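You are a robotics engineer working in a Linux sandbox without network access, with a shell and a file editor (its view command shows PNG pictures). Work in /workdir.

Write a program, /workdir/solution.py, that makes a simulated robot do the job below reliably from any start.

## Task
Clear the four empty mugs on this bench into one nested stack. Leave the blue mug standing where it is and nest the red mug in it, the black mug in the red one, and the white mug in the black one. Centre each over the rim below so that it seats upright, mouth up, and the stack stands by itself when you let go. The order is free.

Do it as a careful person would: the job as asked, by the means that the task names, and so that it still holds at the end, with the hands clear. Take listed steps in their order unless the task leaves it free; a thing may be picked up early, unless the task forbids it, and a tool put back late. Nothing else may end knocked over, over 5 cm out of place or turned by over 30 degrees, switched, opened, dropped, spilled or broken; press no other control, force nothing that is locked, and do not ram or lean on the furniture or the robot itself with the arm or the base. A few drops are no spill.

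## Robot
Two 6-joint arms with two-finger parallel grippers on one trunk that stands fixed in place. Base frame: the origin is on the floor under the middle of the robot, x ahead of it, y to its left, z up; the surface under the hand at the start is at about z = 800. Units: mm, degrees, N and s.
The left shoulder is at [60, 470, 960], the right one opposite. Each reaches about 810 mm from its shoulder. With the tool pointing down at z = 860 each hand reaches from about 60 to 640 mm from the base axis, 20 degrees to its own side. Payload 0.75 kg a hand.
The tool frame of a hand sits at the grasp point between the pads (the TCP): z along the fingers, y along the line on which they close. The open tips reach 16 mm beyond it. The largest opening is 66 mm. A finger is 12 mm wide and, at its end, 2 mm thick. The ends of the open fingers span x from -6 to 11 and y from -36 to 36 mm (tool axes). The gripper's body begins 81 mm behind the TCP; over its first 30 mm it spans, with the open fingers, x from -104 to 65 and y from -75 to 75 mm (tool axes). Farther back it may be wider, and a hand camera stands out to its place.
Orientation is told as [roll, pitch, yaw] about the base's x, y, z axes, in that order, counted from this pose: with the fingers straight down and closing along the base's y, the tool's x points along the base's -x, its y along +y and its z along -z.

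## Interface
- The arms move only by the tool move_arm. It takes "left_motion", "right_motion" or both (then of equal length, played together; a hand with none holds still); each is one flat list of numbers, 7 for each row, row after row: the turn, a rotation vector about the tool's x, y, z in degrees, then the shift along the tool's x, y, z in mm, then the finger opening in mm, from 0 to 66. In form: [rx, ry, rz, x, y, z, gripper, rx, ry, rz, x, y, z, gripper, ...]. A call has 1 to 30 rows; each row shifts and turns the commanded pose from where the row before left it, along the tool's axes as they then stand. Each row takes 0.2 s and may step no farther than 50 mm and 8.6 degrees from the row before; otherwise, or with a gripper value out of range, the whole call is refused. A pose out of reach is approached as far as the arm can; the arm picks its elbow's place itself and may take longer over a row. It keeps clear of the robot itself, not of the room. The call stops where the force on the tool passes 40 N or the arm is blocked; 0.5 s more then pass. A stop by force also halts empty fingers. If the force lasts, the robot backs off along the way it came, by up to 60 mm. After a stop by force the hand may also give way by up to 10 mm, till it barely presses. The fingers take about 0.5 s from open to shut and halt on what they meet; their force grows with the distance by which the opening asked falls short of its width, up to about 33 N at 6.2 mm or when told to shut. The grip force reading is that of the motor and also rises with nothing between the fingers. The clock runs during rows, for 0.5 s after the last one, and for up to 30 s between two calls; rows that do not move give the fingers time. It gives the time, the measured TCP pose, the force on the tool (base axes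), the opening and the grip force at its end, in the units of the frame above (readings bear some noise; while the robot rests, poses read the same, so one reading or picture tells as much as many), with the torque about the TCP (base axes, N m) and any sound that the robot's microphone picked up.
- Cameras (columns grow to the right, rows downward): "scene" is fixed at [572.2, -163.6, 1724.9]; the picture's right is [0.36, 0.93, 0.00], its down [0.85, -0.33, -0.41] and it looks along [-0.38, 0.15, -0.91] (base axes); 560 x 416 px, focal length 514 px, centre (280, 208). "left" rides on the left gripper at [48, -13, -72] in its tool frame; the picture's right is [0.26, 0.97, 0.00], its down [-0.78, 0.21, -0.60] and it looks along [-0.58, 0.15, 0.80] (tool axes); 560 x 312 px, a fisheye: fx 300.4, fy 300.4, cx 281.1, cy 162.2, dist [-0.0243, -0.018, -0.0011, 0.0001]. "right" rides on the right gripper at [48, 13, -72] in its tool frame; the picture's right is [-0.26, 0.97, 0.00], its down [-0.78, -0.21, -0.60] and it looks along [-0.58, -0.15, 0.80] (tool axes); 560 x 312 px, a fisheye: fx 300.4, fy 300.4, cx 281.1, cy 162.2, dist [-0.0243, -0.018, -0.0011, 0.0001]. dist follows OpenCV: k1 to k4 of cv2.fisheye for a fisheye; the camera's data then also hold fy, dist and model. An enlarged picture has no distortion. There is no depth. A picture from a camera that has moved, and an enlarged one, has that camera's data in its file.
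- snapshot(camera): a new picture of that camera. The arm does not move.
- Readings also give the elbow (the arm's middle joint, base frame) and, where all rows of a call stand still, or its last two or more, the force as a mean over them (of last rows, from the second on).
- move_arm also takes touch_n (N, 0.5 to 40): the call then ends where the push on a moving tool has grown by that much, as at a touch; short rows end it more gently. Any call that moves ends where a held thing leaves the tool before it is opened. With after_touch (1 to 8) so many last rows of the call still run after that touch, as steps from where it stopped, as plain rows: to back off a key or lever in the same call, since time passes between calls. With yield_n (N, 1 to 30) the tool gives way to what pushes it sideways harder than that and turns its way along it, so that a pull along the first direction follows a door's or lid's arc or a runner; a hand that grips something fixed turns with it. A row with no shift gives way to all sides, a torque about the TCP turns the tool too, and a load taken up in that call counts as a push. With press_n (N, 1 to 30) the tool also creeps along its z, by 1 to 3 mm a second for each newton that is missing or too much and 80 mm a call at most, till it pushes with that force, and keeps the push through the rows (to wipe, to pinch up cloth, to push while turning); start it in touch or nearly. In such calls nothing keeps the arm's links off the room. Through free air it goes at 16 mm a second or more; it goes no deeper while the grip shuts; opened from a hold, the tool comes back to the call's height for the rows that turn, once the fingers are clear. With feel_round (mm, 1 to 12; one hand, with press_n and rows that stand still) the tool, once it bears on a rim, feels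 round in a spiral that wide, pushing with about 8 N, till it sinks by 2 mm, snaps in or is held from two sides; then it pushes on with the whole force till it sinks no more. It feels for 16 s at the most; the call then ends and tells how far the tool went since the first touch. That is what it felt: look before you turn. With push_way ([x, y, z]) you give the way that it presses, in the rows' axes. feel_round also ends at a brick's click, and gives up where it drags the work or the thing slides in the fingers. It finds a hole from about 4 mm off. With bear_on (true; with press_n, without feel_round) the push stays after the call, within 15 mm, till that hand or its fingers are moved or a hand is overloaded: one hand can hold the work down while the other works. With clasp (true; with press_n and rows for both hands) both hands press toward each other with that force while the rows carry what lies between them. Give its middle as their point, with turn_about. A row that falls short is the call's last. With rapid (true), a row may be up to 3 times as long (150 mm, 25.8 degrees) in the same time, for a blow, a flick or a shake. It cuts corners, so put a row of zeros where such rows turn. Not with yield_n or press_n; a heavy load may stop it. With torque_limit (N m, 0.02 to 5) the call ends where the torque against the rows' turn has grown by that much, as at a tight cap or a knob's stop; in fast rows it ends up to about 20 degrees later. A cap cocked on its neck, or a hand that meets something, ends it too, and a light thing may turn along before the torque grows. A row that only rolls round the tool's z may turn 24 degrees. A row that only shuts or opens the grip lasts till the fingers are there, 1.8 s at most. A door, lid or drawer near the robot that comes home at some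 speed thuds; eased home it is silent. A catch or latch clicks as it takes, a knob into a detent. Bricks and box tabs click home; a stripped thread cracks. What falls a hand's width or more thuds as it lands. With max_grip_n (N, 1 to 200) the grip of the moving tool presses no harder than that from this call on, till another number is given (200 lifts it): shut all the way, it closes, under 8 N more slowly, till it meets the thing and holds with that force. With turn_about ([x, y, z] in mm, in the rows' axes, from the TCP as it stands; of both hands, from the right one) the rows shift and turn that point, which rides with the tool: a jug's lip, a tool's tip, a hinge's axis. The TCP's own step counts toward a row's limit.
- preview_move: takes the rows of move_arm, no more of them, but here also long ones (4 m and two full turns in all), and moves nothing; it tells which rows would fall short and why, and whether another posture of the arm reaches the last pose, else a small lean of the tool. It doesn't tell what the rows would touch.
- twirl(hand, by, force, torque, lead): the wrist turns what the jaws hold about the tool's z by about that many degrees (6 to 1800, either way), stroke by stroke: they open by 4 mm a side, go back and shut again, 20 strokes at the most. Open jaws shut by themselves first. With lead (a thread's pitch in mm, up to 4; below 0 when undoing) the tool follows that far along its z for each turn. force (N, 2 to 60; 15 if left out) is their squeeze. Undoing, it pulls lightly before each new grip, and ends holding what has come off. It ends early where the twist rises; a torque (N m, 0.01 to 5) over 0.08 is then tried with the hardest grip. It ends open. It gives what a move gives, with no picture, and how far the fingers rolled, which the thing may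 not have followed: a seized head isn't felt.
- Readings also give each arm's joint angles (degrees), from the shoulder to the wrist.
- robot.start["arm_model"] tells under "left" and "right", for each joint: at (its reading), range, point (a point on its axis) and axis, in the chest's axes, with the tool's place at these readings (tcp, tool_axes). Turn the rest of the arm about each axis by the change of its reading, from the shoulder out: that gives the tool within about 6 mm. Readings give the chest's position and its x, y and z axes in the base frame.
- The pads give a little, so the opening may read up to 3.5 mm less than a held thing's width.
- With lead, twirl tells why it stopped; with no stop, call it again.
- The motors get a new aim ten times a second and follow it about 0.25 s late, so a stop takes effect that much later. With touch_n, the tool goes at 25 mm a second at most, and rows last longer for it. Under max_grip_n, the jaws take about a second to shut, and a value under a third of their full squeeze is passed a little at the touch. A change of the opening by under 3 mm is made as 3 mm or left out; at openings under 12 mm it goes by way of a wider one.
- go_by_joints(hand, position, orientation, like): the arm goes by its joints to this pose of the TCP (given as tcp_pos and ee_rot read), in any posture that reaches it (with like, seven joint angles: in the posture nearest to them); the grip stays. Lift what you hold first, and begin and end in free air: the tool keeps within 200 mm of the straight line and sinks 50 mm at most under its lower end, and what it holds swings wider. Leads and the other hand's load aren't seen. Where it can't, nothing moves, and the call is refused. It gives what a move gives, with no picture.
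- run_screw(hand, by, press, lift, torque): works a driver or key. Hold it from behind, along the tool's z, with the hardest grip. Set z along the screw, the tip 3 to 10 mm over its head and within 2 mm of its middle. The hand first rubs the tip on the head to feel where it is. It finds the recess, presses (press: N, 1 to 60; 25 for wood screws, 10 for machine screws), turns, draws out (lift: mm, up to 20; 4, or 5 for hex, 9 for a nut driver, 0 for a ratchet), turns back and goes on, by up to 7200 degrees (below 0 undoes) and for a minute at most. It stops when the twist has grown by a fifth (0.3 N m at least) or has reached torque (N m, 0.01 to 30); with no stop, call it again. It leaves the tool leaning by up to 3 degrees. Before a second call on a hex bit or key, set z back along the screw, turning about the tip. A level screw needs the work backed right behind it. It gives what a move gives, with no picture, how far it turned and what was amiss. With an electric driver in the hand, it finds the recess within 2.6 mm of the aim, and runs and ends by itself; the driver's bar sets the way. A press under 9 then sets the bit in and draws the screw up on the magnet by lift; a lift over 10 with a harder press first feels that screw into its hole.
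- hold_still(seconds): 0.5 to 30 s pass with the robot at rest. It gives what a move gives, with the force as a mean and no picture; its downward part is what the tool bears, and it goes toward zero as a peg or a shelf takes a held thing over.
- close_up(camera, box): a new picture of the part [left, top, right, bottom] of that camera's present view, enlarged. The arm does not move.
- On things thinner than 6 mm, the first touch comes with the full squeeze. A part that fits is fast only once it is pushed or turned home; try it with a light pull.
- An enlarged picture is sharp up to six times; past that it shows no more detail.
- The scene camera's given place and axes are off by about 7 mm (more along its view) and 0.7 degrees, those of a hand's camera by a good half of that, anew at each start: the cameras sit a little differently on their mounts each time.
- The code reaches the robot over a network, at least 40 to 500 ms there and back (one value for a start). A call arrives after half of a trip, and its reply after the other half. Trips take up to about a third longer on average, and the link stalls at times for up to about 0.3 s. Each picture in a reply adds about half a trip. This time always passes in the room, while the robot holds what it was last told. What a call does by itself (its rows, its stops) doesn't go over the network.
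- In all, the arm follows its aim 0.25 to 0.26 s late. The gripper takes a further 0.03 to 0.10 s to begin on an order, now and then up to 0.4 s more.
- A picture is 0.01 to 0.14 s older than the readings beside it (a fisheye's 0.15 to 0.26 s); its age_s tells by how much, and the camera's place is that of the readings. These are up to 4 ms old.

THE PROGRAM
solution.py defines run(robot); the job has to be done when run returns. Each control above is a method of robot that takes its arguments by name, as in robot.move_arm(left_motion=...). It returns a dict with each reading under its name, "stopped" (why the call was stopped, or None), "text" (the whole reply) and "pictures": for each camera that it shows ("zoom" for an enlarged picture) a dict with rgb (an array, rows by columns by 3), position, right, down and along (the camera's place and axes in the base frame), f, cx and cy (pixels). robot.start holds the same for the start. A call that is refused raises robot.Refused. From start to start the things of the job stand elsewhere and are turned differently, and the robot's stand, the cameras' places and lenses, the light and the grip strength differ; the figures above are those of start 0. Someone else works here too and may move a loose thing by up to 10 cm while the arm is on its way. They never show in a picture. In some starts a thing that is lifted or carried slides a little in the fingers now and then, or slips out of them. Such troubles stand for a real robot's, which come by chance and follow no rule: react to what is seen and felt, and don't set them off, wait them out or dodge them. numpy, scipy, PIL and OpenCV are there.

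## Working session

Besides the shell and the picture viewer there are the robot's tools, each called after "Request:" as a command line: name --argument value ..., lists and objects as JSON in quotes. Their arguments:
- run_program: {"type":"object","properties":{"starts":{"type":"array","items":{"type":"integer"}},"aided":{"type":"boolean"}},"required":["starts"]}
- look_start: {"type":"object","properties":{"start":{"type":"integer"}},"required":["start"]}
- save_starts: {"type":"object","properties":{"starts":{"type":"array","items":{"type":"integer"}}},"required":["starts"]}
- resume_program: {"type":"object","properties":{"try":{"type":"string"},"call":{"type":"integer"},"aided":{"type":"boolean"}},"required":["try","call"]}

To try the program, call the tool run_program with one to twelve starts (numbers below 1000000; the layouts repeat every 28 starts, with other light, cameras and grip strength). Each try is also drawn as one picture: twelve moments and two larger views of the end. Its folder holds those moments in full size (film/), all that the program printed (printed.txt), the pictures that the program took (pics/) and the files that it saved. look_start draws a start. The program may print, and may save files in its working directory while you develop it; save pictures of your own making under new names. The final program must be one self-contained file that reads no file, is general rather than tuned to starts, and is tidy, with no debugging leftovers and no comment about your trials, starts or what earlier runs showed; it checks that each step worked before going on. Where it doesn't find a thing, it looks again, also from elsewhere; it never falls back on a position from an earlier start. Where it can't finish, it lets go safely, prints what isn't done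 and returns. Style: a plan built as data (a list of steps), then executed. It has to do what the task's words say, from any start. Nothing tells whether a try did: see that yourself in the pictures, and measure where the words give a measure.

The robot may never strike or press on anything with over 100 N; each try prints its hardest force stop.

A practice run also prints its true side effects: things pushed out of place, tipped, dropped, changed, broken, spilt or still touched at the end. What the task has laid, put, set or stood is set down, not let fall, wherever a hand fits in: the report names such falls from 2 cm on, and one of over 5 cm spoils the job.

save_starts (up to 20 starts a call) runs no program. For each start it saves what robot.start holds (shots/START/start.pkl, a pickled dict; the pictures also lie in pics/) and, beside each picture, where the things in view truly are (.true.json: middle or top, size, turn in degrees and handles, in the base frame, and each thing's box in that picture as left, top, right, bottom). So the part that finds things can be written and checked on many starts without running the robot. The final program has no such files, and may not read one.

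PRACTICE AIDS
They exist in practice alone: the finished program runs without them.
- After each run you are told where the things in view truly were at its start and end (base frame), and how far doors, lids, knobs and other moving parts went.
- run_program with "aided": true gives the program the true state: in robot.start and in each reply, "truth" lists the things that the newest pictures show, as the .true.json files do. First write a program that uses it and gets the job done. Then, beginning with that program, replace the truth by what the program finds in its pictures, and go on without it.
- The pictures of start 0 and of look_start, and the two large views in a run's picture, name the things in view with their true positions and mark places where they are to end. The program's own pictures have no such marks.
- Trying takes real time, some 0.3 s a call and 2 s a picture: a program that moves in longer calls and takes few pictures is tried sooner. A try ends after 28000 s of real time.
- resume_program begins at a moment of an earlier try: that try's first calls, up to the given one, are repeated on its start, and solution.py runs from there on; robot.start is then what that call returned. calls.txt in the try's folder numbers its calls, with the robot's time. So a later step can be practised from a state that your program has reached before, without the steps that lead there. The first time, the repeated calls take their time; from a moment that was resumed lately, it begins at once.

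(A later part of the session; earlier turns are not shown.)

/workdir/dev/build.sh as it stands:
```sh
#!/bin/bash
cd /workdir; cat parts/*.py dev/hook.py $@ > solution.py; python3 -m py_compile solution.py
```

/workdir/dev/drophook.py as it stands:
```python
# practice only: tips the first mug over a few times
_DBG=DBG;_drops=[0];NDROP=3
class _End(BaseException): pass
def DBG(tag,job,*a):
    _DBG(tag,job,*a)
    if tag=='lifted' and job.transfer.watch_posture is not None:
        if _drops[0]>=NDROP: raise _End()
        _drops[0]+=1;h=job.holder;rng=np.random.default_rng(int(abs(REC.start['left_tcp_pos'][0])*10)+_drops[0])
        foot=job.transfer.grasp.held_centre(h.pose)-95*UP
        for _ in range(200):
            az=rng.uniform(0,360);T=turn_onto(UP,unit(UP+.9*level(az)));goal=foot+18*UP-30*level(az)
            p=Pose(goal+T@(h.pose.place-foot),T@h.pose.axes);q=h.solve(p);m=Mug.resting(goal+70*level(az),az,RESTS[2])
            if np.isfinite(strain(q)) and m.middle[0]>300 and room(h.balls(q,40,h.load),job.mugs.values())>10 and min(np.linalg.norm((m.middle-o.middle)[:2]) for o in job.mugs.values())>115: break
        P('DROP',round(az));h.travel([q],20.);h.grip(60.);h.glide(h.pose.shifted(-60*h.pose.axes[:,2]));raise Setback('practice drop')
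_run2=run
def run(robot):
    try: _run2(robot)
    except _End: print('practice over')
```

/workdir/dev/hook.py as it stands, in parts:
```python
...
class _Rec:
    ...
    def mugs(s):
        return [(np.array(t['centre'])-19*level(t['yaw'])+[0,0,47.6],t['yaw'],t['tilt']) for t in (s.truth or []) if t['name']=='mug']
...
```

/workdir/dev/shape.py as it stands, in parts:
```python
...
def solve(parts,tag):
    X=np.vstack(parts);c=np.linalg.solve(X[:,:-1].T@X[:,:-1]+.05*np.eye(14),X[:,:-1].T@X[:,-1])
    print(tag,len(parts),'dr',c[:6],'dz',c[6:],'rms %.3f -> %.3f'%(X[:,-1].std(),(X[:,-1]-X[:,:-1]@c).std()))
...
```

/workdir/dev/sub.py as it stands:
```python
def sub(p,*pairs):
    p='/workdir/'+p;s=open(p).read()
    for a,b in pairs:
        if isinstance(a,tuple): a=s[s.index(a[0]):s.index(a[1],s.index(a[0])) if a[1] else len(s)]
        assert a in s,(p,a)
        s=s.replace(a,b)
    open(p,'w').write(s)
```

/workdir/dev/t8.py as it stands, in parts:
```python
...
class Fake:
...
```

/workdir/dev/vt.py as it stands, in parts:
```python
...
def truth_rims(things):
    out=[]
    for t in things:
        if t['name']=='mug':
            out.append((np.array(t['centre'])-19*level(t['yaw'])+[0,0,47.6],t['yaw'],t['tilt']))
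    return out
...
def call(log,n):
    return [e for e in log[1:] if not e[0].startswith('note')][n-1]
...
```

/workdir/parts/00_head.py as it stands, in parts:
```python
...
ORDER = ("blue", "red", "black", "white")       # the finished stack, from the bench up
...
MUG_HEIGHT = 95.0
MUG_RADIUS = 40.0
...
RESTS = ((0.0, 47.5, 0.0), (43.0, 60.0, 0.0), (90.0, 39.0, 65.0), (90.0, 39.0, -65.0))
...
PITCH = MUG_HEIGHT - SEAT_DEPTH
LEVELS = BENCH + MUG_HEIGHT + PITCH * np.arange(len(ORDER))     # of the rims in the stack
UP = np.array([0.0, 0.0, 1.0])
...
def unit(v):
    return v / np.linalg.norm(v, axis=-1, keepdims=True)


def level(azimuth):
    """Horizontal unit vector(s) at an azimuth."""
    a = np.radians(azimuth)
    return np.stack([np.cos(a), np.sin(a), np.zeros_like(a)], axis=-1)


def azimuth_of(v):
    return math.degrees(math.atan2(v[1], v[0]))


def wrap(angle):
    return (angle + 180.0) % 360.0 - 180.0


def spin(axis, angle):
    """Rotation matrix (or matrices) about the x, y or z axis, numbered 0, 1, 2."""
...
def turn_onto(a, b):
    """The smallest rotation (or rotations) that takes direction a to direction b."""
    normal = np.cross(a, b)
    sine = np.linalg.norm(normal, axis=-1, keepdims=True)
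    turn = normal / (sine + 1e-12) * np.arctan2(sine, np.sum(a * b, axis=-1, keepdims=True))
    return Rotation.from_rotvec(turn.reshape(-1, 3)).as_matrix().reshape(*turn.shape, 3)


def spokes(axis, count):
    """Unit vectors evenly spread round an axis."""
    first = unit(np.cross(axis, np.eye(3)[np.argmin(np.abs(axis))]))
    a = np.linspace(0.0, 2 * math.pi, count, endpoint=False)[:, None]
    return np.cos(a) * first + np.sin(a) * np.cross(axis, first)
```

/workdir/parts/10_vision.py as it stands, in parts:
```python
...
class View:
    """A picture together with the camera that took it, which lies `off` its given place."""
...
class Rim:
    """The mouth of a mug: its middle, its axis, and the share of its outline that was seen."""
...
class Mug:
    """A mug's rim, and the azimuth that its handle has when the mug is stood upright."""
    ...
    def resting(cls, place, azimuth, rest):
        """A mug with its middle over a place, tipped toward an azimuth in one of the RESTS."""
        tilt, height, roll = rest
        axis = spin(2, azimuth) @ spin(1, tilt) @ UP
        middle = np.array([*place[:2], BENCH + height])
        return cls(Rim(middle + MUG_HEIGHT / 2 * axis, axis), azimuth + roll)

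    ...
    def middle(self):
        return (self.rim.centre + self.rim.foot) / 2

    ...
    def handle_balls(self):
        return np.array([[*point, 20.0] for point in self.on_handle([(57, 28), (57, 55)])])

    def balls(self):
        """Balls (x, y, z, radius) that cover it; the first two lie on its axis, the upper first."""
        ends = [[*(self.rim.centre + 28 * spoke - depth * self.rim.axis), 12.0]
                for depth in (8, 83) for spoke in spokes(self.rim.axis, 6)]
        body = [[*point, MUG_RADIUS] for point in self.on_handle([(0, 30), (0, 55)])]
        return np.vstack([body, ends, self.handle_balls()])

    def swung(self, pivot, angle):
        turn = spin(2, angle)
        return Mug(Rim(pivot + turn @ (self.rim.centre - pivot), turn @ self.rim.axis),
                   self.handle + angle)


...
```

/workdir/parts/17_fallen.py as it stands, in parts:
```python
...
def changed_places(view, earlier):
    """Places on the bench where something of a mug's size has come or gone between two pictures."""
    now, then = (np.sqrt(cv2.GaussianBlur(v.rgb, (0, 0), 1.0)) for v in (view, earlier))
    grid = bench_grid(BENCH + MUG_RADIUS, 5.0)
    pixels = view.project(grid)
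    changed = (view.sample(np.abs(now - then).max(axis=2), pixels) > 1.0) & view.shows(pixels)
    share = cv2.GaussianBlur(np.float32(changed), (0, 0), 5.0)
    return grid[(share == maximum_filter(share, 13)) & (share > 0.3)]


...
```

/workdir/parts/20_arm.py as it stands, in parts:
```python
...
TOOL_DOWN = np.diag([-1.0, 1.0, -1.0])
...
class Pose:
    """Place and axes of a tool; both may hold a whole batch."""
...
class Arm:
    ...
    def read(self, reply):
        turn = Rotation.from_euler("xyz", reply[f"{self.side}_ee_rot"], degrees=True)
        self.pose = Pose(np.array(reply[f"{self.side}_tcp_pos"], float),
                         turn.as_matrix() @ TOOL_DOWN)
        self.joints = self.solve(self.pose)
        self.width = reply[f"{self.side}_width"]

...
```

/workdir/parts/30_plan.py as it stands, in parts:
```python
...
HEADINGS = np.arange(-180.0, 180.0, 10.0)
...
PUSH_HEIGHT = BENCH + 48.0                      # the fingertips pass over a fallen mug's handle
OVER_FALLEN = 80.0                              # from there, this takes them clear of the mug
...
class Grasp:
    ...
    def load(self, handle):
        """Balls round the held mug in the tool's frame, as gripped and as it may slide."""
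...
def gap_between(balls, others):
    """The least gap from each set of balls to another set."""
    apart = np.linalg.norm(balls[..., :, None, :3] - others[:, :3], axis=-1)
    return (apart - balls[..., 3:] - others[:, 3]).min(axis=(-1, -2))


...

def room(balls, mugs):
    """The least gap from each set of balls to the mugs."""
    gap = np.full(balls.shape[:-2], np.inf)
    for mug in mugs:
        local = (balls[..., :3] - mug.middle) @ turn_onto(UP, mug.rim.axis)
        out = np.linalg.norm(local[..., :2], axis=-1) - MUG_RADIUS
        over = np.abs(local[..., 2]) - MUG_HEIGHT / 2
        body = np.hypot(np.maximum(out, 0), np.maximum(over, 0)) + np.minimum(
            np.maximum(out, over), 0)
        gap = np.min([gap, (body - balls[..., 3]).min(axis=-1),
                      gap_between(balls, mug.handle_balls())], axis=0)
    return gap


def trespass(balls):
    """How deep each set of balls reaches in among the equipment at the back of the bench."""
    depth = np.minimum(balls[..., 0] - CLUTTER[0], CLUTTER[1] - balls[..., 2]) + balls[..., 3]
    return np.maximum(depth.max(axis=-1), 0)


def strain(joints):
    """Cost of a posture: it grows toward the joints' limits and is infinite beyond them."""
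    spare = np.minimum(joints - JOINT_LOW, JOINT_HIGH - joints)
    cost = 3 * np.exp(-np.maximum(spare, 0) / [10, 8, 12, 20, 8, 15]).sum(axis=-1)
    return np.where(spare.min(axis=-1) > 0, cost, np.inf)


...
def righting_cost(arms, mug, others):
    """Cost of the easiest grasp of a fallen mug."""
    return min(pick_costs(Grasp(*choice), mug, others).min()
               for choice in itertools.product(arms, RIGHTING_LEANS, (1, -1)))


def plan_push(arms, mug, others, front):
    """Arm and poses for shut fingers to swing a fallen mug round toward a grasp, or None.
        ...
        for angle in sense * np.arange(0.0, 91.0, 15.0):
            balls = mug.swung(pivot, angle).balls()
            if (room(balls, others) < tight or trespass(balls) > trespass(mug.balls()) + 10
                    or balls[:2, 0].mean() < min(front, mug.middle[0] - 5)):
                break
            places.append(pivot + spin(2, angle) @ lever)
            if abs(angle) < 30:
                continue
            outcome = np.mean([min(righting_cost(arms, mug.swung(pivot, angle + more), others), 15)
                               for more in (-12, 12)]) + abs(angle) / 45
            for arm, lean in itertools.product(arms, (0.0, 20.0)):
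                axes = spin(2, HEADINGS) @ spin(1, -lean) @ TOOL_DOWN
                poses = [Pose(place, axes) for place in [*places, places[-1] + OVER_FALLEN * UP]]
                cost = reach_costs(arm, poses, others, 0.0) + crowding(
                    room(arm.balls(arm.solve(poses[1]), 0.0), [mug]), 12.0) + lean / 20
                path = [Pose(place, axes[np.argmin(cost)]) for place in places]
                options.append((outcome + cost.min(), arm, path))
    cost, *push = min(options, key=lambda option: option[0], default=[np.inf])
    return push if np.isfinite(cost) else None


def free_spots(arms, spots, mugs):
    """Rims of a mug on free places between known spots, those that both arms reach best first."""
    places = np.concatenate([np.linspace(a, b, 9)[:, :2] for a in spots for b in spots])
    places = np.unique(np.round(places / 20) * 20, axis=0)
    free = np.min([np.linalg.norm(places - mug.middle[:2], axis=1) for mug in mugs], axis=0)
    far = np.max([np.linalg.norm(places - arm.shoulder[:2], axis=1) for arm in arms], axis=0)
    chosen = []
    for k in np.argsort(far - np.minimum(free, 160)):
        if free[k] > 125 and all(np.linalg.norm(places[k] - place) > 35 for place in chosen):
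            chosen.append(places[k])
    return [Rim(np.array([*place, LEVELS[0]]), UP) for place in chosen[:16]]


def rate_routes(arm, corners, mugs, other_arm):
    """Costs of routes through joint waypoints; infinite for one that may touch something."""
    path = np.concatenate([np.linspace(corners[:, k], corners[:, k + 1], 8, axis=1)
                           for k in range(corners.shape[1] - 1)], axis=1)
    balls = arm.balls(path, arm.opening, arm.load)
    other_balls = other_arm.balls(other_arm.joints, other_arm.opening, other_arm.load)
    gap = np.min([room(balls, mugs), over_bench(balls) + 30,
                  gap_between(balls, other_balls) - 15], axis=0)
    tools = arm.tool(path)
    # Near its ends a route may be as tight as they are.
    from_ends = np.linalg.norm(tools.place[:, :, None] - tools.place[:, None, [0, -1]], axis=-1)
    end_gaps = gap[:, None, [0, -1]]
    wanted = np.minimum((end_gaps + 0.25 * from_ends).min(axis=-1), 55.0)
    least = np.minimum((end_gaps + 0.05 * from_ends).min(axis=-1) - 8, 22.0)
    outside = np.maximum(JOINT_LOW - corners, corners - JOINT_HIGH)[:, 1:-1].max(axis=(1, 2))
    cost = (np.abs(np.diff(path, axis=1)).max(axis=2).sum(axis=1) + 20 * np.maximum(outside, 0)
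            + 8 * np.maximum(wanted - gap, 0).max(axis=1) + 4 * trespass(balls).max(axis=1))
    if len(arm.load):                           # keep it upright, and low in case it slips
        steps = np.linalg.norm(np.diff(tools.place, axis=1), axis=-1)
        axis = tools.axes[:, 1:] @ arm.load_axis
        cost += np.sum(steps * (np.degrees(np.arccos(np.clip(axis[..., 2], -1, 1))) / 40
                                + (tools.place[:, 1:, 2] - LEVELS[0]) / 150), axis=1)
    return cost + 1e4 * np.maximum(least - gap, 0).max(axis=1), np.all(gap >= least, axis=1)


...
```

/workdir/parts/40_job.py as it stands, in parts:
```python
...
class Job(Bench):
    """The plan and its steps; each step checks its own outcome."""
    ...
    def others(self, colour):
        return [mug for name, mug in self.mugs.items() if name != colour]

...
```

```bash
cd /workdir; cat > dev/pushdiag.py <<'E'
exec(open('/workdir/dev/t8.py').read().split('for s in map')[0])
def scene(s):
    st=pickle.load(open(f'/workdir/shots/{s%28}/start.pkl','rb'));job=Job(Fake(st))
    T=truth_rims(json.load(open(f'/workdir/shots/{s%28}/pics/000_scene.true.json'))['things'])
    job.mugs={c:Mug(Rim(t[0],UP),t[1]) for c,t in zip(C,T)};front=min(t[0][0] for t in T)
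    rng=np.random.default_rng(s);k=rng.integers(1,4);c=ORDER[k];b=job.mugs['blue']
    for i in range(1,k): job.mugs[ORDER[i]]=Mug(Rim(b.rim.centre+i*PITCH*UP,UP),rng.uniform(0,360))
    O=job.others(c)
    while True:
        m=Mug.resting(job.mugs[c].middle+.3*(b.middle-job.mugs[c].middle)+rng.normal(0,45,3),rng.uniform(0,360),RESTS[rng.integers(2,4)])
        if front-30<m.middle[0]<540 and room(m.balls(),O)>0: break
    return job,c,m,O,front,b
if __name__=='__main__':
  for s in range(int(sys.argv[1]),int(sys.argv[2])):
    job,c,m,O,front,b=scene(s)
    rc=righting_cost(job.arms,m,O);rc0=righting_cost(job.arms,m,[])
    d=b.middle-m.middle
    print(s,c,m.middle[:2].astype(int),'az%d'%azimuth_of(m.rim.axis),'blue at rel az %d d%d'%(wrap(azimuth_of(d)-azimuth_of(m.rim.axis)),np.linalg.norm(d)),'gap%d'%room(m.balls(),O),'rc %.1f free %.1f'%(rc,rc0), '' if np.isfinite(rc) else ('push' if plan_push(job.arms,m,O,front) else 'NOPUSH free:%s'%bool(plan_push(job.arms,m,[],0))))
E
head -c 900 dev/t8.py; grep -n "class Mug" -A62 parts/10_vision.py | head -90; timeout 500 python dev/pushdiag.py 0 40
```

```text
exec(open('/workdir/dev/vt.py').read())
DBG=lambda *a:None
class Fake:
    def __init__(s,st): s.start=st
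C=['red','blue','black','white']
def fake_travel(arm,way,pace=0):
    path=np.concatenate([np.linspace(a,b,20) for a,b in itertools.pairwise([arm.joints,*way])]);b=arm.balls(path,arm.opening,arm.load)
    o=job.other(arm);g=min(room(b,list(job.mugs.values())).min(),99);ga=min(gap_between(b,o.balls(o.joints,o.opening,o.load)).min(),99)
    GAP.append((g,ga));
    if len(arm.load):
        t=arm.tool(path).place;st=np.linalg.norm(np.diff(t,axis=0),axis=1);LOW.append('%d/%d'%(st[t[1:,2]<950].sum(),st.sum()))
    arm.joints=way[-1];arm.pose=arm.tool(way[-1])
Arm.travel=fake_travel
def put(arm,pose): arm.pose=pose;arm.joints=arm.solve(pose)
for s in map(int,sys.argv[1:]):
    st=pickle.load(open(f'/workdir/shots/{s}/start.pkl','rb'));job=Job(Fake(st))
    T=truth_rims(json.load(open(f'/wo55:class Mug:
56-    """A mug's rim, and the azimuth that its handle has when the mug is stood upright."""
57-    rim: Rim
58-    handle: float
59-
60-    @classmethod
61-    def resting(cls, place, azimuth, rest):
62-        """A mug with its middle over a place, tipped toward an azimuth in one of the RESTS."""
63-        tilt, height, roll = rest
64-        axis = spin(2, azimuth) @ spin(1, tilt) @ UP
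65-        middle = np.array([*place[:2], BENCH + height])
66-        return cls(Rim(middle + MUG_HEIGHT / 2 * axis, axis), azimuth + roll)
67-
68-    @property
69-    def middle(self):
70-        return (self.rim.centre + self.rim.foot) / 2
71-
72-    @property
73-    def tilt(self):
74-        return angle_between(self.rim.axis, UP)
75-
76-    @property
77-    def storey(self):
78-        """0 on the bench, 1 in a mug on the bench, and so on."""
79-        return int(np.argmin(np.abs(LEVELS - self.rim.centre[2])))
80-
81-    def on_handle(self, points):
82-        """Points in the handle's plane, given as distance from the axis and depth."""
83-        out = turn_onto(UP, self.rim.axis) @ level(self.handle)
84-        return self.rim.centre + np.asarray(points) @ [out, -self.rim.axis]
85-
86-    def handle_balls(self):
87-        return np.array([[*point, 20.0] for point in self.on_handle([(57, 28), (57, 55)])])
88-
89-    def balls(self):
90-        """Balls (x, y, z, radius) that cover it; the first two lie on its axis, the upper first."""
91-        ends = [[*(self.rim.centre + 28 * spoke - depth * self.rim.axis), 12.0]
92-                for depth in (8, 83) for spoke in spokes(self.rim.axis, 6)]
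93-        body = [[*point, MUG_RADIUS] for point in self.on_handle([(0, 30), (0, 55)])]
94-        return np.vstack([body, ends, self.handle_balls()])
95-
96-    def swung(self, pivot, angle):
97-        turn = spin(2, angle)
98-        return Mug(Rim(pivot + turn @ (self.rim.centre - pivot), turn @ self.rim.axis),
99-                   self.handle + angle)
100-
101-
102-def sharp_edges(view, centre, axis, radial, white, handle=None):
103-    """Points on a mug's edges, the way in which the picture pales at each, and which are sharp.
104-
105-    A coloured mug shows the border of its lining.  A white one has no such border, so the
106-    outlines of the rounded lip serve, the outer one behind and the inner one in front, and
107-    after these points come those on the outline of its body.
108-    """
109-    if handle is not None:
110-        long, short = level(handle + LONG_WAY + np.array([0, 90])) @ turn_onto(UP, axis).T
111-        radial = radial + OVALITY * radial @ (np.outer(long, long) - np.outer(short, short))
112-    ring = centre + (WALL_RADIUS * radial - LIP * axis if white else GLAZE_RADIUS * radial)
113-    sight = unit(view.eye - ring)
114-    rise, facing = sight @ axis, np.sum(sight * radial, axis=1)
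115-    outward = unit(rise[:, None] * radial - facing[:, None] * axis)
116-    if not white:
117-        return ring, -outward, np.full(len(ring), True)
0 white [ 328 -227] az-141 blue at rel az -129 d145 gap18 rc 3.0 free 3.0 
1 black [473  -3] az152 blue at rel az 22 d125 gap26 rc inf free 1.9 NOPUSH free:True
2 white [ 448 -125] az-157 blue at rel az -82 d174 gap92 rc 1.3 free 1.3 
3 white [ 272 -217] az172 blue at rel az -104 d155 gap70 rc 1.4 free 1.4 
4 white [ 390 -189] az-71 blue at rel az 179 d276 gap177 rc 1.4 free 1.4 
5 white [ 340 -165] az21 blue at rel az 74 d174 gap85 rc inf free inf NOPUSH free:True
6 black [473 -22] az-53 blue at rel az -82 d182 gap69 rc 4.7 free 4.7 
7 white [369 -98] az1 blue at rel az 96 d156 gap75 rc inf free inf NOPUSH free:True
8 white [ 299 -294] az157 blue at rel az -84 d255 gap174 rc 1.2 free 1.2 
9 black [428 -49] az157 blue at rel az 33 d144 gap11 rc inf free 1.9 push
10 white [368 -75] az-111 blue at rel az -133 d210 gap76 rc 1.3 free 1.3 
11 red [481 269] az53 blue at rel az -157 d316 gap64 rc 4.6 free 4.6 
12 black [444 -17] az82 blue at rel az 115 d148 gap39 rc 1.9 free 1.9 
13 white [ 289 -173] az103 blue at rel az -18 d141 gap44 rc inf free 1.1 NOPUSH free:True
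14 red [325  75] az-129 blue at rel az 16 d150 gap44 rc inf free 1.3 push
15 white [ 445 -215] az-78 blue at rel az -172 d212 gap101 rc 1.2 free 1.2 
16 black [492  34] az7 blue at rel az -129 d203 gap81 rc inf free inf push
17 white [ 301 -270] az-139 blue at rel az -130 d180 gap78 rc 5.9 free 5.9 
18 white [ 388 -197] az9 blue at rel az 94 d154 gap36 rc inf free inf NOPUSH free:True
19 black [437 -33] az-101 blue at rel az -80 d126 gap33 rc inf free 1.1 NOPUSH free:True
20 white [ 373 -180] az35 blue at rel az 86 d127 gap16 rc inf free inf NOPUSH free:True
21 red [387  97] az-15 blue at rel az -83 d159 gap46 rc inf free inf push
22 white [ 376 -152] az-53 blue at rel az 175 d133 gap45 rc 1.4 free 1.4 
23 red [333 164] az-124 blue at rel az 30 d190 gap89 rc 1.6 free 1.0 
24 black [416  62] az-143 blue at rel az 12 d149 gap39 rc inf free 1.6 push
25 black [ 417 -126] az69 blue at rel az 55 d118 gap6 rc inf free 3.4 NOPUSH free:True
26 white [ 424 -230] az-131 blue at rel az -91 d186 gap106 rc 1.2 free 1.2 
27 red [349 262] az-24 blue at rel az -72 d210 gap92 rc inf free inf push
28 black [ 427 -117] az118 blue at rel az 41 d102 gap1 rc inf free 1.7 NOPUSH free:True
29 white [ 319 -129] az-17 blue at rel az 95 d140 gap5 rc 1.6 free 1.2 
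30 red [454 114] az143 blue at rel az 80 d129 gap17 rc 2.0 free 1.5 
31 black [467 -87] az14 blue at rel az 160 d137 gap43 rc inf free inf NOPUSH free:True
32 white [ 389 -144] az-11 blue at rel az 122 d234 gap116 rc 5.3 free 5.3 
33 white [ 345 -183] az-87 blue at rel az -174 d193 gap104 rc 0.9 free 0.9 
34 red [300  13] az-172 blue at rel az 96 d167 gap58 rc 1.4 free 1.4 
35 red [380 289] az34 blue at rel az -133 d235 gap138 rc 1.7 free 1.7 
36 black [360  62] az-176 blue at rel az 92 d113 gap1 rc 1.5 free 1.2 
37 red [292  27] az114 blue at rel az 152 d104 gap8 rc 1.5 free 1.5 
38 red [375 180] az-59 blue at rel az -86 d114 gap34 rc inf free 5.6 NOPUSH free:True
39 white [ 417 -267] az54 blue at rel az 38 d229 gap92 rc inf free inf push
```

```bash
cd /workdir; cat > dev/pushdiag2.py <<'E'
exec(open('/workdir/dev/pushdiag.py').read().split("if __name__")[0])
for s in map(int,sys.argv[1:]):
    job,c,mug,others,front,b=scene(s);arms=job.arms
    print('==',s,mug.middle[:2],azimuth_of(mug.rim.axis),[ (o.middle.astype(int)) for o in others])
    tight = min(room(mug.balls(), others) - 4, 15.0)
    for end, sense in itertools.product((1, -1), repeat=2):
        out = end * level(azimuth_of(mug.rim.axis))
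        way = sense * np.cross(UP, out)
        pivot = np.array([*mug.middle[:2], PUSH_HEIGHT]) - 30 * out
        lever = 57 * out - (MUG_RADIUS + 8) * way
        places = [pivot + lever - 25 * way + OVER_FALLEN * UP, pivot + lever - 25 * way];o=''
        for angle in sense * np.arange(0.0, 91.0, 15.0):
            balls = mug.swung(pivot, angle).balls()
            if room(balls, others) < tight: o+=' room@%d'%angle;break
            if trespass(balls) > trespass(mug.balls()) + 10: o+=' tresp@%d'%angle;break
            if balls[:2, 0].mean() < min(front, mug.middle[0] - 5): o+=' front@%d'%angle;break
            places.append(pivot + spin(2, angle) @ lever)
            if abs(angle)!=30: continue
            for lean in (0,20,35):
                best=None
                for arm in arms:
                    axes = spin(2, HEADINGS) @ spin(1, -lean) @ TOOL_DOWN
                    J=np.array([arm.solve(Pose(p,axes)) for p in places]);B=arm.balls(J,0.)
                    st=strain(J).max(0);g=room(B,others).min(0);own=room(B[1],[mug])
                    sc=np.where(np.isfinite(st),np.minimum(g-18,own-12),-99);k=np.argmax(sc)
                    if best is None or sc[k]>best[0]: best=(sc[k],arm.side[0],HEADINGS[k],g[k],own[k])
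                o+=' | l%d %s h%d g%d own%d'%(lean,*best[1:])
        print(' end',end,'sense',sense,o)
E
python dev/pushdiag2.py 1 5 7 13 18 19 31 38
```

```text
== 1 [473.35  -3.15] 152.39752163012724 [array([348,   7, 937]), array([348,   7, 847]), array([ 355, -151,  847])]
 end 1 sense 1  | l0 l h-180 g-46 own4 | l20 l h-80 g-9 own4 | l35 l h-80 g1 own3
 end 1 sense -1  | l0 l h-180 g-68 own6 | l20 r h80 g-31 own23 | l35 r h80 g-24 own21 tresp@-60
 end -1 sense 1  | l0 l h-180 g-65 own-11 | l20 r h90 g12 own23 | l35 r h100 g10 own21 room@90
 end -1 sense -1  | l0 l h-180 g-17 own9 | l20 l h-180 g2 own25 | l35 l h-80 g23 own9 room@-75
== 5 [ 340.02 -165.3 ] 21.88897666490018 [array([320,   7, 937]), array([320,   7, 847]), array([ 320,    7, 1028])]
 end 1 sense 1  | l0 r h140 g15 own6 | l20 r h-90 g26 own6 | l35 r h70 g68 own4 front@60
 end 1 sense -1  | l0 r h50 g-7 own17 | l20 r h160 g-5 own9 | l35 r h-170 g-7 own8
 end -1 sense 1  | l0 r h-160 g14 own17 | l20 r h0 g11 own21 | l35 r h10 g27 own17
 end -1 sense -1  | l0 r h70 g24 own11 | l20 r h-170 g43 own10 | l35 r h-180 g50 own11
== 7 [369.43 -98.05] 1.8955096436069008 [array([346,  56, 937]), array([346,  56, 847]), array([ 346,   56, 1028])]
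 end 1 sense 1  | l0 r h120 g15 own6 | l20 r h-110 g32 own6 | l35 r h0 g40 own6 front@90
 end 1 sense -1  | l0 r h-40 g-15 own21 | l20 r h50 g-20 own7 | l35 r h30 g-8 own0 front@-90
 end -1 sense 1  | l0 r h-160 g-29 own18 | l20 r h140 g-14 own3 | l35 r h160 g-21 own-8
 end -1 sense -1  | l0 r h50 g25 own11 | l20 r h-170 g38 own11 | l35 r h-180 g34 own12
== 13 [ 289.45 -173.78] 103.06677749982136 [array([301, -32, 937]), array([301, -32, 847]), array([ 301,  -32, 1028])]
 end 1 sense 1  front@15
 end 1 sense -1  | l0 r h-150 g8 own4 | l20 r h120 g14 own6 | l35 r h110 g31 own7
 end -1 sense 1  | l0 r h60 g23 own11 | l20 r h-80 g23 own10 | l35 r h-60 g23 own11
 end -1 sense -1  front@-15
== 18 [ 388.86 -197.1 ] 9.145411693791736 [array([352, -47, 937]), array([352, -47, 847]), array([ 352,  -47, 1028])]
 end 1 sense 1  room@30
 end 1 sense -1  | l0 r h-70 g-11 own25 | l20 r h80 g-4 own1 | l35 r h170 g10 own6
 end -1 sense 1  | l0 r h-110 g-21 own23 | l20 r h30 g-12 own11 | l35 r h0 g-20 own16
 end -1 sense -1  room@-30
== 19 [437.5  -33.97] -101.45330716605231 [array([311, -29, 937]), array([311, -29, 847]), array([ 397, -157,  847])]
 end 1 sense 1  | l0 r h-160 g-39 own20 | l20 r h90 g-23 own13 | l35 r h120 g-32 own2
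 end 1 sense -1  room@-30
 end -1 sense 1  | l0 l h-180 g4 own-8 | l20 l h-180 g30 own7 | l35 l h-70 g37 own3 room@45
 end -1 sense -1  | l0 l h-180 g-40 own21 | l20 l h-70 g-19 own22 | l35 l h-120 g-6 own6 room@-60
== 31 [467.32 -87.29] 14.276899837661263 [array([330, -74, 937]), array([330, -74, 847]), array([ 283, -250,  847])]
 end 1 sense 1  | l0 l h-180 g-18 own17 | l20 r h-10 g31 own6 | l35 r h40 g14 own5
 end 1 sense -1  | l0 l h-180 g10 own43 | l20 r h20 g0 own14 | l35 l h-60 g0 own21
 end -1 sense 1  | l0 l h-180 g-25 own28 | l20 r h110 g-24 own0 | l35 r h110 g-9 own-18 tresp@90
 end -1 sense -1  | l0 r h-70 g2 own9 | l20 r h80 g4 own8 | l35 r h150 g20 own9
== 38 [375.88 180.6 ] -59.367483714993305 [array([281, 116, 847]), array([467,  43, 847]), array([ 387, -141,  847])]
 end 1 sense 1  | l0 l h-180 g-8 own20 | l20 l h-180 g-4 own2 | l35 l h-180 g-6 own-10
 end 1 sense -1  room@-30
 end -1 sense 1  room@30
 end -1 sense -1  | l0 l h-110 g0 own19 | l20 l h-110 g3 own9 | l35 l h-110 g1 own1
```

```bash
cd /workdir; cat > /tmp/e.py <<'E'
exec(open('/workdir/dev/sub.py').read())
sub('parts/30_plan.py',
(('def room(balls, mugs):','def trespass'),'''def body_gap(balls, mug):
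    """The least gap from each set of balls to a mug's body."""
    local = (balls[..., :3] - mug.middle) @ turn_onto(UP, mug.rim.axis)
    out = np.linalg.norm(local[..., :2], axis=-1) - MUG_RADIUS
    over = np.abs(local[..., 2]) - MUG_HEIGHT / 2
    outside = np.hypot(np.maximum(out, 0), np.maximum(over, 0))
    return (outside + np.minimum(np.maximum(out, over), 0) - balls[..., 3]).min(axis=-1)


def room(balls, mugs):
    """The least gap from each set of balls to the mugs and their handles."""
    gap = np.full(balls.shape[:-2], np.inf)
    for mug in mugs:
        gap = np.min([gap, body_gap(balls, mug), gap_between(balls, mug.handle_balls())], axis=0)
    return gap


'''),
("for arm, lean in itertools.product(arms, (0.0, 20.0)):","for arm, lean in itertools.product(arms, (0.0, 20.0, 35.0)):"),
("room(arm.balls(arm.solve(poses[1]), 0.0), [mug]), 12.0)","body_gap(arm.balls(arm.solve(poses[1]), 0.0), mug), 12.0)"),
("min(front, mug.middle[0] - 5)","min(front - 25, mug.middle[0] - 5)"))
E
cat dev/sub.py; python /tmp/e.py; grep -n "def trespass" -B3 -A2 parts/30_plan.py; sh dev/build.sh; timeout 560 python dev/pushtest.py 0 112
```

```text
def sub(p,*pairs):
    p='/workdir/'+p;s=open(p).read()
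    for a,b in pairs:
        if isinstance(a,tuple): a=s[s.index(a[0]):s.index(a[1],s.index(a[0])) if a[1] else len(s)]
        assert a in s,(p,a)
        s=s.replace(a,b)
    open(p,'w').write(s)
105-    return gap
106-
107-
108:def trespass(balls):
109-    """How deep each set of balls reaches in among the equipment at the back of the bench."""
110-    depth = np.minimum(balls[..., 0] - CLUTTER[0], CLUTTER[1] - balls[..., 2]) + balls[..., 3]
(array([-2, -1,  0,  1,  2,  3]), array([ 4, 13, 67, 24,  2,  2]))
1 black [473  -3] az152 gap26 NOPUSH
9 black [428 -49] az157 gap11 > r29 > r-60 ok 2 6s
18 white [ 388 -197] az9 gap36 NOPUSH
19 black [437 -33] az-101 gap33 NOPUSH
20 white [ 373 -180] az35 gap16 NOPUSH
24 black [416  62] az-143 gap39 > l-30 > l89 > l29 ok 5 13s
25 black [ 417 -126] az69 gap6 NOPUSH
38 red [375 180] az-59 gap34 NOPUSH
40 black [393  12] az-96 gap12 > l-29 > l-89 > l-29 ok 4 12s
43 black [451 -58] az80 gap1 NOPUSH
44 white [ 440 -259] az58 gap20 > r29 > r30 > r30 > r-30 STUCK
49 red [486 143] az-123 gap27 NOPUSH
50 white [ 342 -142] az23 gap17 NOPUSH
52 white [ 371 -143] az143 gap8 > r-29 > r-29 > r30 > r-30 STUCK
58 black [508  15] az-26 gap26 > l30 > l-29 NOPUSH
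63 black [495  85] az-3 gap57 > l-30 > l30 > l-29 > l-29 STUCK
75 black [437  13] az-89 gap33 NOPUSH
85 white [ 366 -145] az51 gap17 > r60 > r45 ok 4 6s
89 white [ 350 -112] az54 gap25 > r-45 NOPUSH
91 white [386 -50] az102 gap16 > r30 NOPUSH
102 black [480 -45] az166 gap31 > r75 > l-30 > r29 > l-30 STUCK
```

```bash
cd /workdir; cat > /tmp/e.py <<'E'
exec(open('/workdir/dev/sub.py').read())
sub('parts/30_plan.py',
("""            outcome = np.mean([min(righting_cost(arms, mug.swung(pivot, angle + more), others), 15)
                               for more in (-12, 12)]) + abs(angle) / 45
""","""            unreached = 25 - min(room(balls, others), 100) / 10     # more room helps the next push
            outcome = abs(angle) / 45 + np.mean([
                min(righting_cost(arms, mug.swung(pivot, angle + more), others), unreached)
                for more in (-12, 12)])
"""))
sub('dev/drophook.py',
("unit(UP+.9*level(az)));goal=foot+18*UP-30*level(az)","unit(UP+2.*level(az)));goal=foot+14*UP-40*level(az)"),
("for _ in range(200):","for it in range(400):"),
(">115: break",">115 and (it>300 or righting_cost(job.arms,m,list(job.mugs.values()))==np.inf): break"),("NDROP=3","NDROP=2"))
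E
python /tmp/e.py; sh dev/build.sh dev/drophook.py; cat dev/dd.sh
```

```text
#!/bin/bash
# compact view of what follows a practice drop
for s in "$@"; do echo "== $s"; awk '/DROP/{on=1} /choose/&&/985.5\]/{on=0} on' runs/$s/dbg.txt | grep -v "poised\|rest\|practice" | sed -E 's/([0-9]\.[0-9])[0-9]+/\1/g; s/survey.*(red [^t]*t[0-9]+).*  T:/survey \1 T:/; s/survey.*(red [^t]*t[0-9]+).*/survey \1/; s/ +/ /g; s/\[ /[/g; s/ \]/]/g' | awk '/step/{l=$0;next} l{print l;l=""} {print}' | cut -c1-150 | head -${N:-45}; done
```

Request:
run_program --starts '[3,11]' --aided true

```text
start 3: the program ran to its end; ended at 192 s after 73 calls; force stops 0; side effects: mug0 is still touched; picture: runs/025_start3/film.png
truly, at the start (base frame, mm): mug middle [333.0, 103.0, 847.0], turned -163.0 degrees; mug middle [312.0, -75.0, 847.0], turned -177.0 degrees; mug middle [491.0, -49.0, 847.0], turned -77.0 degrees; mug middle [301.0, -258.0, 847.0], turned -23.0 degrees; rehearsal cassette middle [557.0, -200.0, 805.0], turned -89.0 degrees; old drive middle [607.0, -360.0, 873.0], turned -90.0 degrees; blue second plug middle [552.0, 158.0, 807.0], turned 0.0 degrees; red foam windscreen middle [552.0, -475.0, 835.0]; blank cassette middle [647.0, -210.0, 805.0], turned -86.0 degrees; backup drive middle [677.0, -360.0, 873.0], turned -90.0 degrees; blue patch lead middle [590.0, 13.0, 804.0]; session bench purple drawer middle [406.0, -30.0, 678.0], slid to 0.0 (shut 0.0, open 340.0)
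truly, at the end (base frame, mm): mug middle [312.0, 64.0, 880.0], turned -163.0 degrees; mug middle [312.0, -75.0, 847.0], turned -177.0 degrees; mug middle [491.0, -49.0, 847.0], turned -77.0 degrees; mug middle [301.0, -258.0, 847.0], turned -23.0 degrees; blue second plug middle [552.0, 158.0, 807.0], turned 0.0 degrees; session bench purple drawer middle [406.0, -30.0, 678.0], slid to 0.0 (shut 0.0, open 340.0); blue patch lead middle [590.0, 13.0, 804.0]; blue first plug middle [627.0, 168.0, 807.0], turned 0.0 degrees; rehearsal cassette middle [557.0, -200.0, 805.0], turned -89.0 degrees; red second plug middle [682.0, 158.0, 807.0], turned 0.0 degrees; red patch lead middle [720.0, 14.0, 804.0]; blank cassette middle [647.0, -210.0, 805.0], turned -86.0 degrees; microphone lead middle [589.0, 381.0, 805.0]; green preamp end plug middle [537.0, 552.0, 810.0], turned 0.0 degrees; red first plug middle [757.0, 168.0, 807.0], turned 0.0 degrees
truly, parts that move: session bench purple drawer slides from 0 (shut) to 340 (open) mm: 0 at the start, 0 to 0 on the way, 0 at the end; lead tester test button slides from 0 (shut) to 3 (open) mm: -0 at the start, -0 to -0 on the way, -0 at the end
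Setback: practice drop.
Setback: practice drop.
practice over

start 11: the program ran to its end; ended at 1072 s after 720 calls; force stops 0; side effects: mug0 tipped; picture: runs/025_start11/film.png
truly, at the start (base frame, mm): mug middle [410.0, 331.0, 847.0], turned 152.0 degrees; mug middle [409.0, -57.0, 847.0], turned -81.0 degrees; mug middle [507.0, 114.0, 847.0], turned 47.0 degrees; mug middle [478.0, -309.0, 847.0], turned -92.0 degrees; blue second plug middle [602.0, 208.0, 807.0], turned 0.0 degrees; rehearsal cassette middle [607.0, -150.0, 805.0], turned -89.0 degrees; blue first plug middle [677.0, 218.0, 807.0], turned 0.0 degrees; session bench purple drawer middle [456.0, 20.0, 678.0], slid to 0.0 (shut 0.0, open 340.0); blue patch lead middle [640.0, 63.0, 804.0]; microphone lead middle [639.0, 431.0, 805.0]
truly, at the end (base frame, mm): mug middle [356.0, 255.0, 831.0], turned 177.0 degrees; mug middle [409.0, -57.0, 847.0], turned -81.0 degrees; mug middle [507.0, 114.0, 847.0], turned 47.0 degrees; mug middle [478.0, -309.0, 847.0], turned -92.0 degrees
truly, parts that move: session bench purple drawer slides from 0 (shut) to 340 (open) mm: 0 at the start, 0 to 0 on the way, 0 at the end; session bench black drawer slides from 0 (shut) to 340 (open) mm: 0 at the start, 0 to 0 on the way, 0 at the end; lead tester test button slides from 0 (shut) to 3 (open) mm: -0 at the start, -0 to -0 on the way, -0 at the end
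Setback: practice drop.
Setback: not found: the red mug.
Setback: not found: the red mug.
Setback: not found: the red mug.
Setback: not found: the red mug.
Setback: not found: the red mug.
Setback: not found: the red mug.
Setback: not found: the red mug.
Setback: not found: the red mug.
Setback: not found: the red mug.
Setback: not found: the red mug.
Setback: not found: the red mug.
Not done, or not seen to be: the red mug, the black mug, the white mug in the stack.
```

```bash
cd /workdir; grep -n "DROP\|rest\|survey\|SETBACK" runs/025_start11/dbg.txt | cut -c1-200 | head -14; grep -n "DROP\|survey" runs/025_start3/dbg.txt | cut -c1-220; cat dev/pics.py; sed -n 20,50p runs/025_start11/calls.txt | cut -c1-90
```

```text
3:  8   8.9 survey red [421 312 895] h154 t0 black [490  93 895] h48 t0 blue [403 -45 895] h280 t0 white [ 476 -292  895] h268 t0  T:(426 322 894 t0) (406 -38 894 t0) (494 100 894 t0) (478 -290 894 t0
11: 18  35.0 DROP 277
12: 21  44.7 SETBACK practice drop tcp [480.8 258.8 925.4] w59.4 F[-21.  14.  -4.]
15: 30  54.4 rest [401.7 247.2 860. ] 43.0 -168.0 0.40573781728744507 
57: 89 128.2 SETBACK not found: the red mug 
59: 94 128.2 rest [399.6 247.3 860. ] 43.0 -167.00000000000003 0.41059502959251404 
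100:152 201.5 SETBACK not found: the red mug 
103:158 201.5 rest [400.6 248.5 860. ] 43.0 -165.00000000000003 0.4033328890800476 
140:212 281.5 SETBACK not found: the red mug 
144:219 281.5 rest [401.9 247.3 860. ] 43.0 -167.00000000000003 0.4062206745147705 
189:281 368.8 SETBACK not found: the red mug 
191:286 368.8 rest [401.8 247.2 860. ] 43.0 -167.00000000000003 0.41667407751083374 
227:339 451.6 SETBACK not found: the red mug 
230:345 451.6 rest [400.6 248.5 860. ] 43.0 -166.00000000000003 0.4028685986995697 
2:  7   8.4 survey black [478 -34 895] h282 t0 red [341 109 895] h196 t0 blue [318 -75 895] h184 t0 white [ 271 -254  895] h336 t0  T:(351 108 894 t0) (330 -74 894 t0) (486 -30 894 t0) (283 -250 894 t0)
10: 20  52.2 DROP 77
15: 34  84.4 survey black [481 -34 895] h282 t0 red [337  76 895] h202 t0 blue [321 -75 895] h184 t0 white [ 274 -254  895] h336 t0  T:(343 75 894 t0)
23: 46 130.3 DROP 233
28: 59 149.9 survey black [482 -34 895] h282 t0 red [321  69 895] h202 t0 blue [322 -75 895] h184 t0 white [ 275 -254  895] h336 t0  T:(327 68 894 t0)
# usage: pics.py size run:n run:n ... : montage of the picture taken at (or last before) call n
exec(open('/workdir/dev/vt.py').read())
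S=int(sys.argv[1]);ims=[];logs={}
for a in sys.argv[2:]:
    run,n=a.split(':');n=int(n)
    if run not in logs: logs[run]=load('/workdir/runs/'+run)
    while not call(logs[run],n)[2].get('pictures'): n-=1
    im=np.ascontiguousarray(next(iter(call(logs[run],n)[2]['pictures'].values()))['rgb'][:,:,::-1]);k=S/max(im.shape[:2])
    im=cv2.resize(im,None,fx=k,fy=k,interpolation=cv2.INTER_AREA);c=np.zeros((S,S,3),np.uint8);c[:im.shape[0],:im.shape[1]]=im[:S,:S]
    c=(255*(c/255.)**.75).astype(np.uint8);cv2.putText(c,'%s #%d'%(run,n),(3,14),0,.45,(0,255,0));ims.append(c)
W=min(len(ims),1400//S)
while len(ims)%W: ims.append(ims[0]*0)
cv2.imwrite('/tmp/m.png',np.vstack([np.hstack(ims[i:i+W]) for i in range(0,len(ims),W)]))
20 42.2 s move_arm
21 44.7 s move_arm
22 46.4 s move_arm
23 48.8 s move_arm
24 54.4 s move_arm
25 54.5 s snapshot
26 55.5 s close_up
27 55.8 s close_up
28 56.1 s close_up
29 56.4 s close_up
30 56.8 s close_up
31 62.3 s move_arm
32 62.5 s snapshot
33 65.5 s close_up
34 65.8 s close_up
35 66.1 s close_up
36 66.4 s close_up
37 66.7 s close_up
38 69.5 s move_arm
39 69.7 s snapshot
40 72.3 s close_up
41 72.6 s close_up
42 72.9 s close_up
43 73.2 s close_up
44 73.5 s close_up
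45 77.5 s move_arm
46 77.7 s snapshot
47 80.6 s close_up
48 80.8 s close_up
49 83.8 s move_arm
50 84.0 s snapshot
```

```bash
cd /workdir; python dev/pics.py 460 025_start11:25 025_start11:30 025_start11:3; sed -n 12,16p runs/025_start11/dbg.txt
```

```text
 21  44.7 SETBACK practice drop tcp [480.8 258.8 925.4] w59.4 F[-21.  14.  -4.]
 28  54.4 ring scene white [ 481.2 -289.4  886.4] 0.89
 29  54.4 ring scene white [ 715.5 -142.4  725.7] 0.22
 30  54.4 rest [401.7 247.2 860. ] 43.0 -168.0 0.40573781728744507 
 33  62.3 ring left black [486.9 117.7 877.9] 1.00
```

View /tmp/m.png

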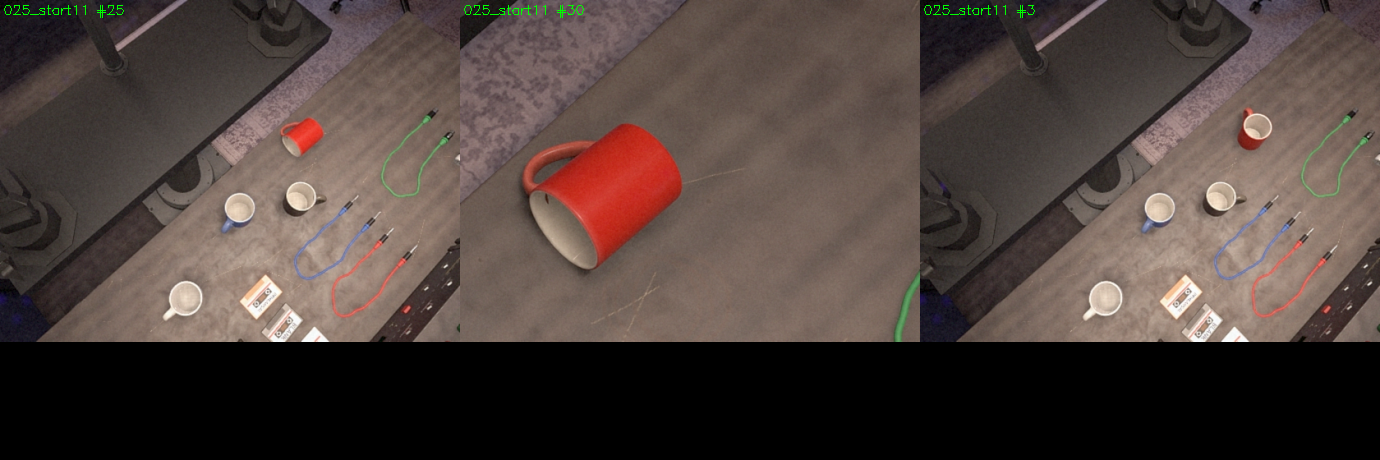

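```bash
cd /workdir; cat > /tmp/e.py <<'E'
exec(open('/workdir/dev/sub.py').read())
sub('parts/17_fallen.py',
('''    """Places on the bench where something of a mug's size has come or gone between two pictures."""''','''    """Places that cover the patches of the bench where a mug may have come or gone."""'''),
("    return grid[(share == maximum_filter(share, 13)) & (share > 0.3)]","""    return spaced(grid[share > 0.3][np.argsort(-share[share > 0.3])], 55.0)[:12]"""))
sub('parts/00_head.py',
('def spokes(axis, count):','''def spaced(places, apart):
    """The places in their order, without those that lie too near an earlier one."""
    chosen = []
    for place in places:
        if all(np.linalg.norm(place - other) > apart for other in chosen):
            chosen.append(place)
    return chosen


def spokes(axis, count):'''))
sub('parts/30_plan.py',
(("    chosen = []\n    for k in np.argsort(far","def rate_routes"),'''    order = np.argsort(far - np.minimum(free, 160))
    chosen = spaced(places[order][free[order] > 125], 35.0)[:16]
    return [Rim(np.array([*place, LEVELS[0]]), UP) for place in chosen]


'''))
E
python /tmp/e.py; sh dev/build.sh; cat > /tmp/t.py <<'E'
exec(open('/workdir/dev/vt.py').read())
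L=load('/workdir/runs/025_start11')
a=View(call(L,3)[2]['pictures']['scene']) if 'scene' in call(L,3)[2].get('pictures',{}) else None
print([ (i,call(L,i)[0]) for i in range(1,6)])
b=View(call(L,25)[2]['pictures']['scene'])
print(changed_places(b,a))
E
python /tmp/t.py; sh dev/build.sh dev/drophook.py
```

```text
[(1, 'move_arm'), (2, 'move_arm'), (3, 'snapshot'), (4, 'close_up'), (5, 'close_up')]
[array([400., 305., 840.]), array([370., 255., 840.]), array([405., 360., 840.]), array([365., 200., 840.]), array([455., 310., 840.]), array([315., 235., 840.]), array([345., 310., 840.]), array([425., 250., 840.]), array([350., 365., 840.])]
```

Request:
run_program --starts '[11,21]' --aided true

```text
start 11: the program ran to its end; ended at 267 s after 152 calls; force stops 0; side effects: mug0 is still touched; picture: runs/026_start11/film.png
truly, at the start (base frame, mm): mug middle [410.0, 331.0, 847.0], turned 152.0 degrees; mug middle [409.0, -57.0, 847.0], turned -81.0 degrees; mug middle [507.0, 114.0, 847.0], turned 47.0 degrees; mug middle [478.0, -309.0, 847.0], turned -92.0 degrees; blue second plug middle [602.0, 208.0, 807.0], turned 0.0 degrees; rehearsal cassette middle [607.0, -150.0, 805.0], turned -89.0 degrees; blue first plug middle [677.0, 218.0, 807.0], turned 0.0 degrees; session bench purple drawer middle [456.0, 20.0, 678.0], slid to 0.0 (shut 0.0, open 340.0); blue patch lead middle [640.0, 63.0, 804.0]; microphone lead middle [639.0, 431.0, 805.0]
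truly, at the end (base frame, mm): mug middle [403.0, 259.0, 877.0], turned 156.0 degrees; mug middle [409.0, -57.0, 847.0], turned -81.0 degrees; mug middle [507.0, 114.0, 847.0], turned 47.0 degrees; mug middle [478.0, -309.0, 847.0], turned -92.0 degrees; blue second plug middle [602.0, 208.0, 807.0], turned 0.0 degrees; blue first plug middle [677.0, 218.0, 807.0], turned 0.0 degrees; blue patch lead middle [640.0, 63.0, 804.0]; microphone lead middle [639.0, 431.0, 805.0]; red second plug middle [732.0, 208.0, 807.0], turned 0.0 degrees; session bench purple drawer middle [456.0, 20.0, 678.0], slid to 0.0 (shut 0.0, open 340.0); red first plug middle [807.0, 218.0, 807.0], turned 0.0 degrees; red patch lead middle [770.0, 64.0, 804.0]; green preamp end plug middle [587.0, 602.0, 810.0], turned 0.0 degrees; green microphone end plug middle [667.0, 580.0, 810.0], turned 0.0 degrees; rehearsal cassette middle [607.0, -150.0, 805.0], turned -89.0 degrees
truly, parts that move: session bench purple drawer slides from 0 (shut) to 340 (open) mm: 0 at the start, 0 to 0 on the way, 0 at the end; session bench black drawer slides from 0 (shut) to 340 (open) mm: 0 at the start, 0 to 0 on the way, 0 at the end; lead tester test button slides from 0 (shut) to 3 (open) mm: -0 at the start, -0 to -0 on the way, -0 at the end; green microphone end plug release tab turns from 0 (shut) to 9 (open) degrees: -0 at the start, -0 to -0 on the way, -0 at the end; headphone amplifier power switch turns from 0 (shut) to 50 (open) degrees: -0 at the start, -0 to -0 on the way, -0 at the end
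Setback: practice drop.
Setback: practice drop.
practice over

start 21: the program ran to its end; ended at 290 s after 151 calls; force stops 0; side effects: mug0 is still touched; picture: runs/026_start21/film.png
truly, at the start (base frame, mm): mug middle [439.0, 200.0, 847.0], turned -122.0 degrees; mug middle [346.0, -60.0, 847.0], turned 179.0 degrees; mug middle [532.0, -7.0, 847.0], turned -88.0 degrees; mug middle [462.0, -227.0, 847.0], turned 167.0 degrees; session bench purple drawer middle [456.0, -30.0, 678.0], slid to 0.0 (shut 0.0, open 340.0); rehearsal cassette middle [607.0, -200.0, 805.0], turned -89.0 degrees; blue second plug middle [602.0, 158.0, 807.0], turned 0.0 degrees
truly, at the end (base frame, mm): mug middle [435.0, 130.0, 877.0], turned -84.0 degrees; mug middle [346.0, -60.0, 847.0], turned 179.0 degrees; mug middle [532.0, -7.0, 847.0], turned -88.0 degrees; mug middle [462.0, -227.0, 847.0], turned 167.0 degrees; blue second plug middle [602.0, 158.0, 807.0], turned 0.0 degrees; blue first plug middle [677.0, 168.0, 807.0], turned 0.0 degrees; blue patch lead middle [640.0, 13.0, 804.0]; microphone lead middle [639.0, 381.0, 805.0]; session bench purple drawer middle [456.0, -30.0, 678.0], slid to 0.0 (shut 0.0, open 340.0); red second plug middle [732.0, 158.0, 807.0], turned 0.0 degrees; red first plug middle [807.0, 168.0, 807.0], turned 0.0 degrees; red patch lead middle [770.0, 14.0, 804.0]; session bench black drawer middle [456.0, 507.0, 678.0], slid to 0.0 (shut 0.0, open 340.0); rehearsal cassette middle [607.0, -200.0, 805.0], turned -89.0 degrees
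truly, parts that move: session bench purple drawer slides from 0 (shut) to 340 (open) mm: 0 at the start, 0 to 0 on the way, 0 at the end; session bench black drawer slides from 0 (shut) to 340 (open) mm: 0 at the start, 0 to 0 on the way, 0 at the end; lead tester test button slides from 0 (shut) to 3 (open) mm: -0 at the start, -0 to -0 on the way, -0 at the end; green microphone end plug release tab turns from 0 (shut) to 9 (open) degrees: -0 at the start, -0 to -0 on the way, -0 at the end
Setback: practice drop.
Setback: practice drop.
practice over
```

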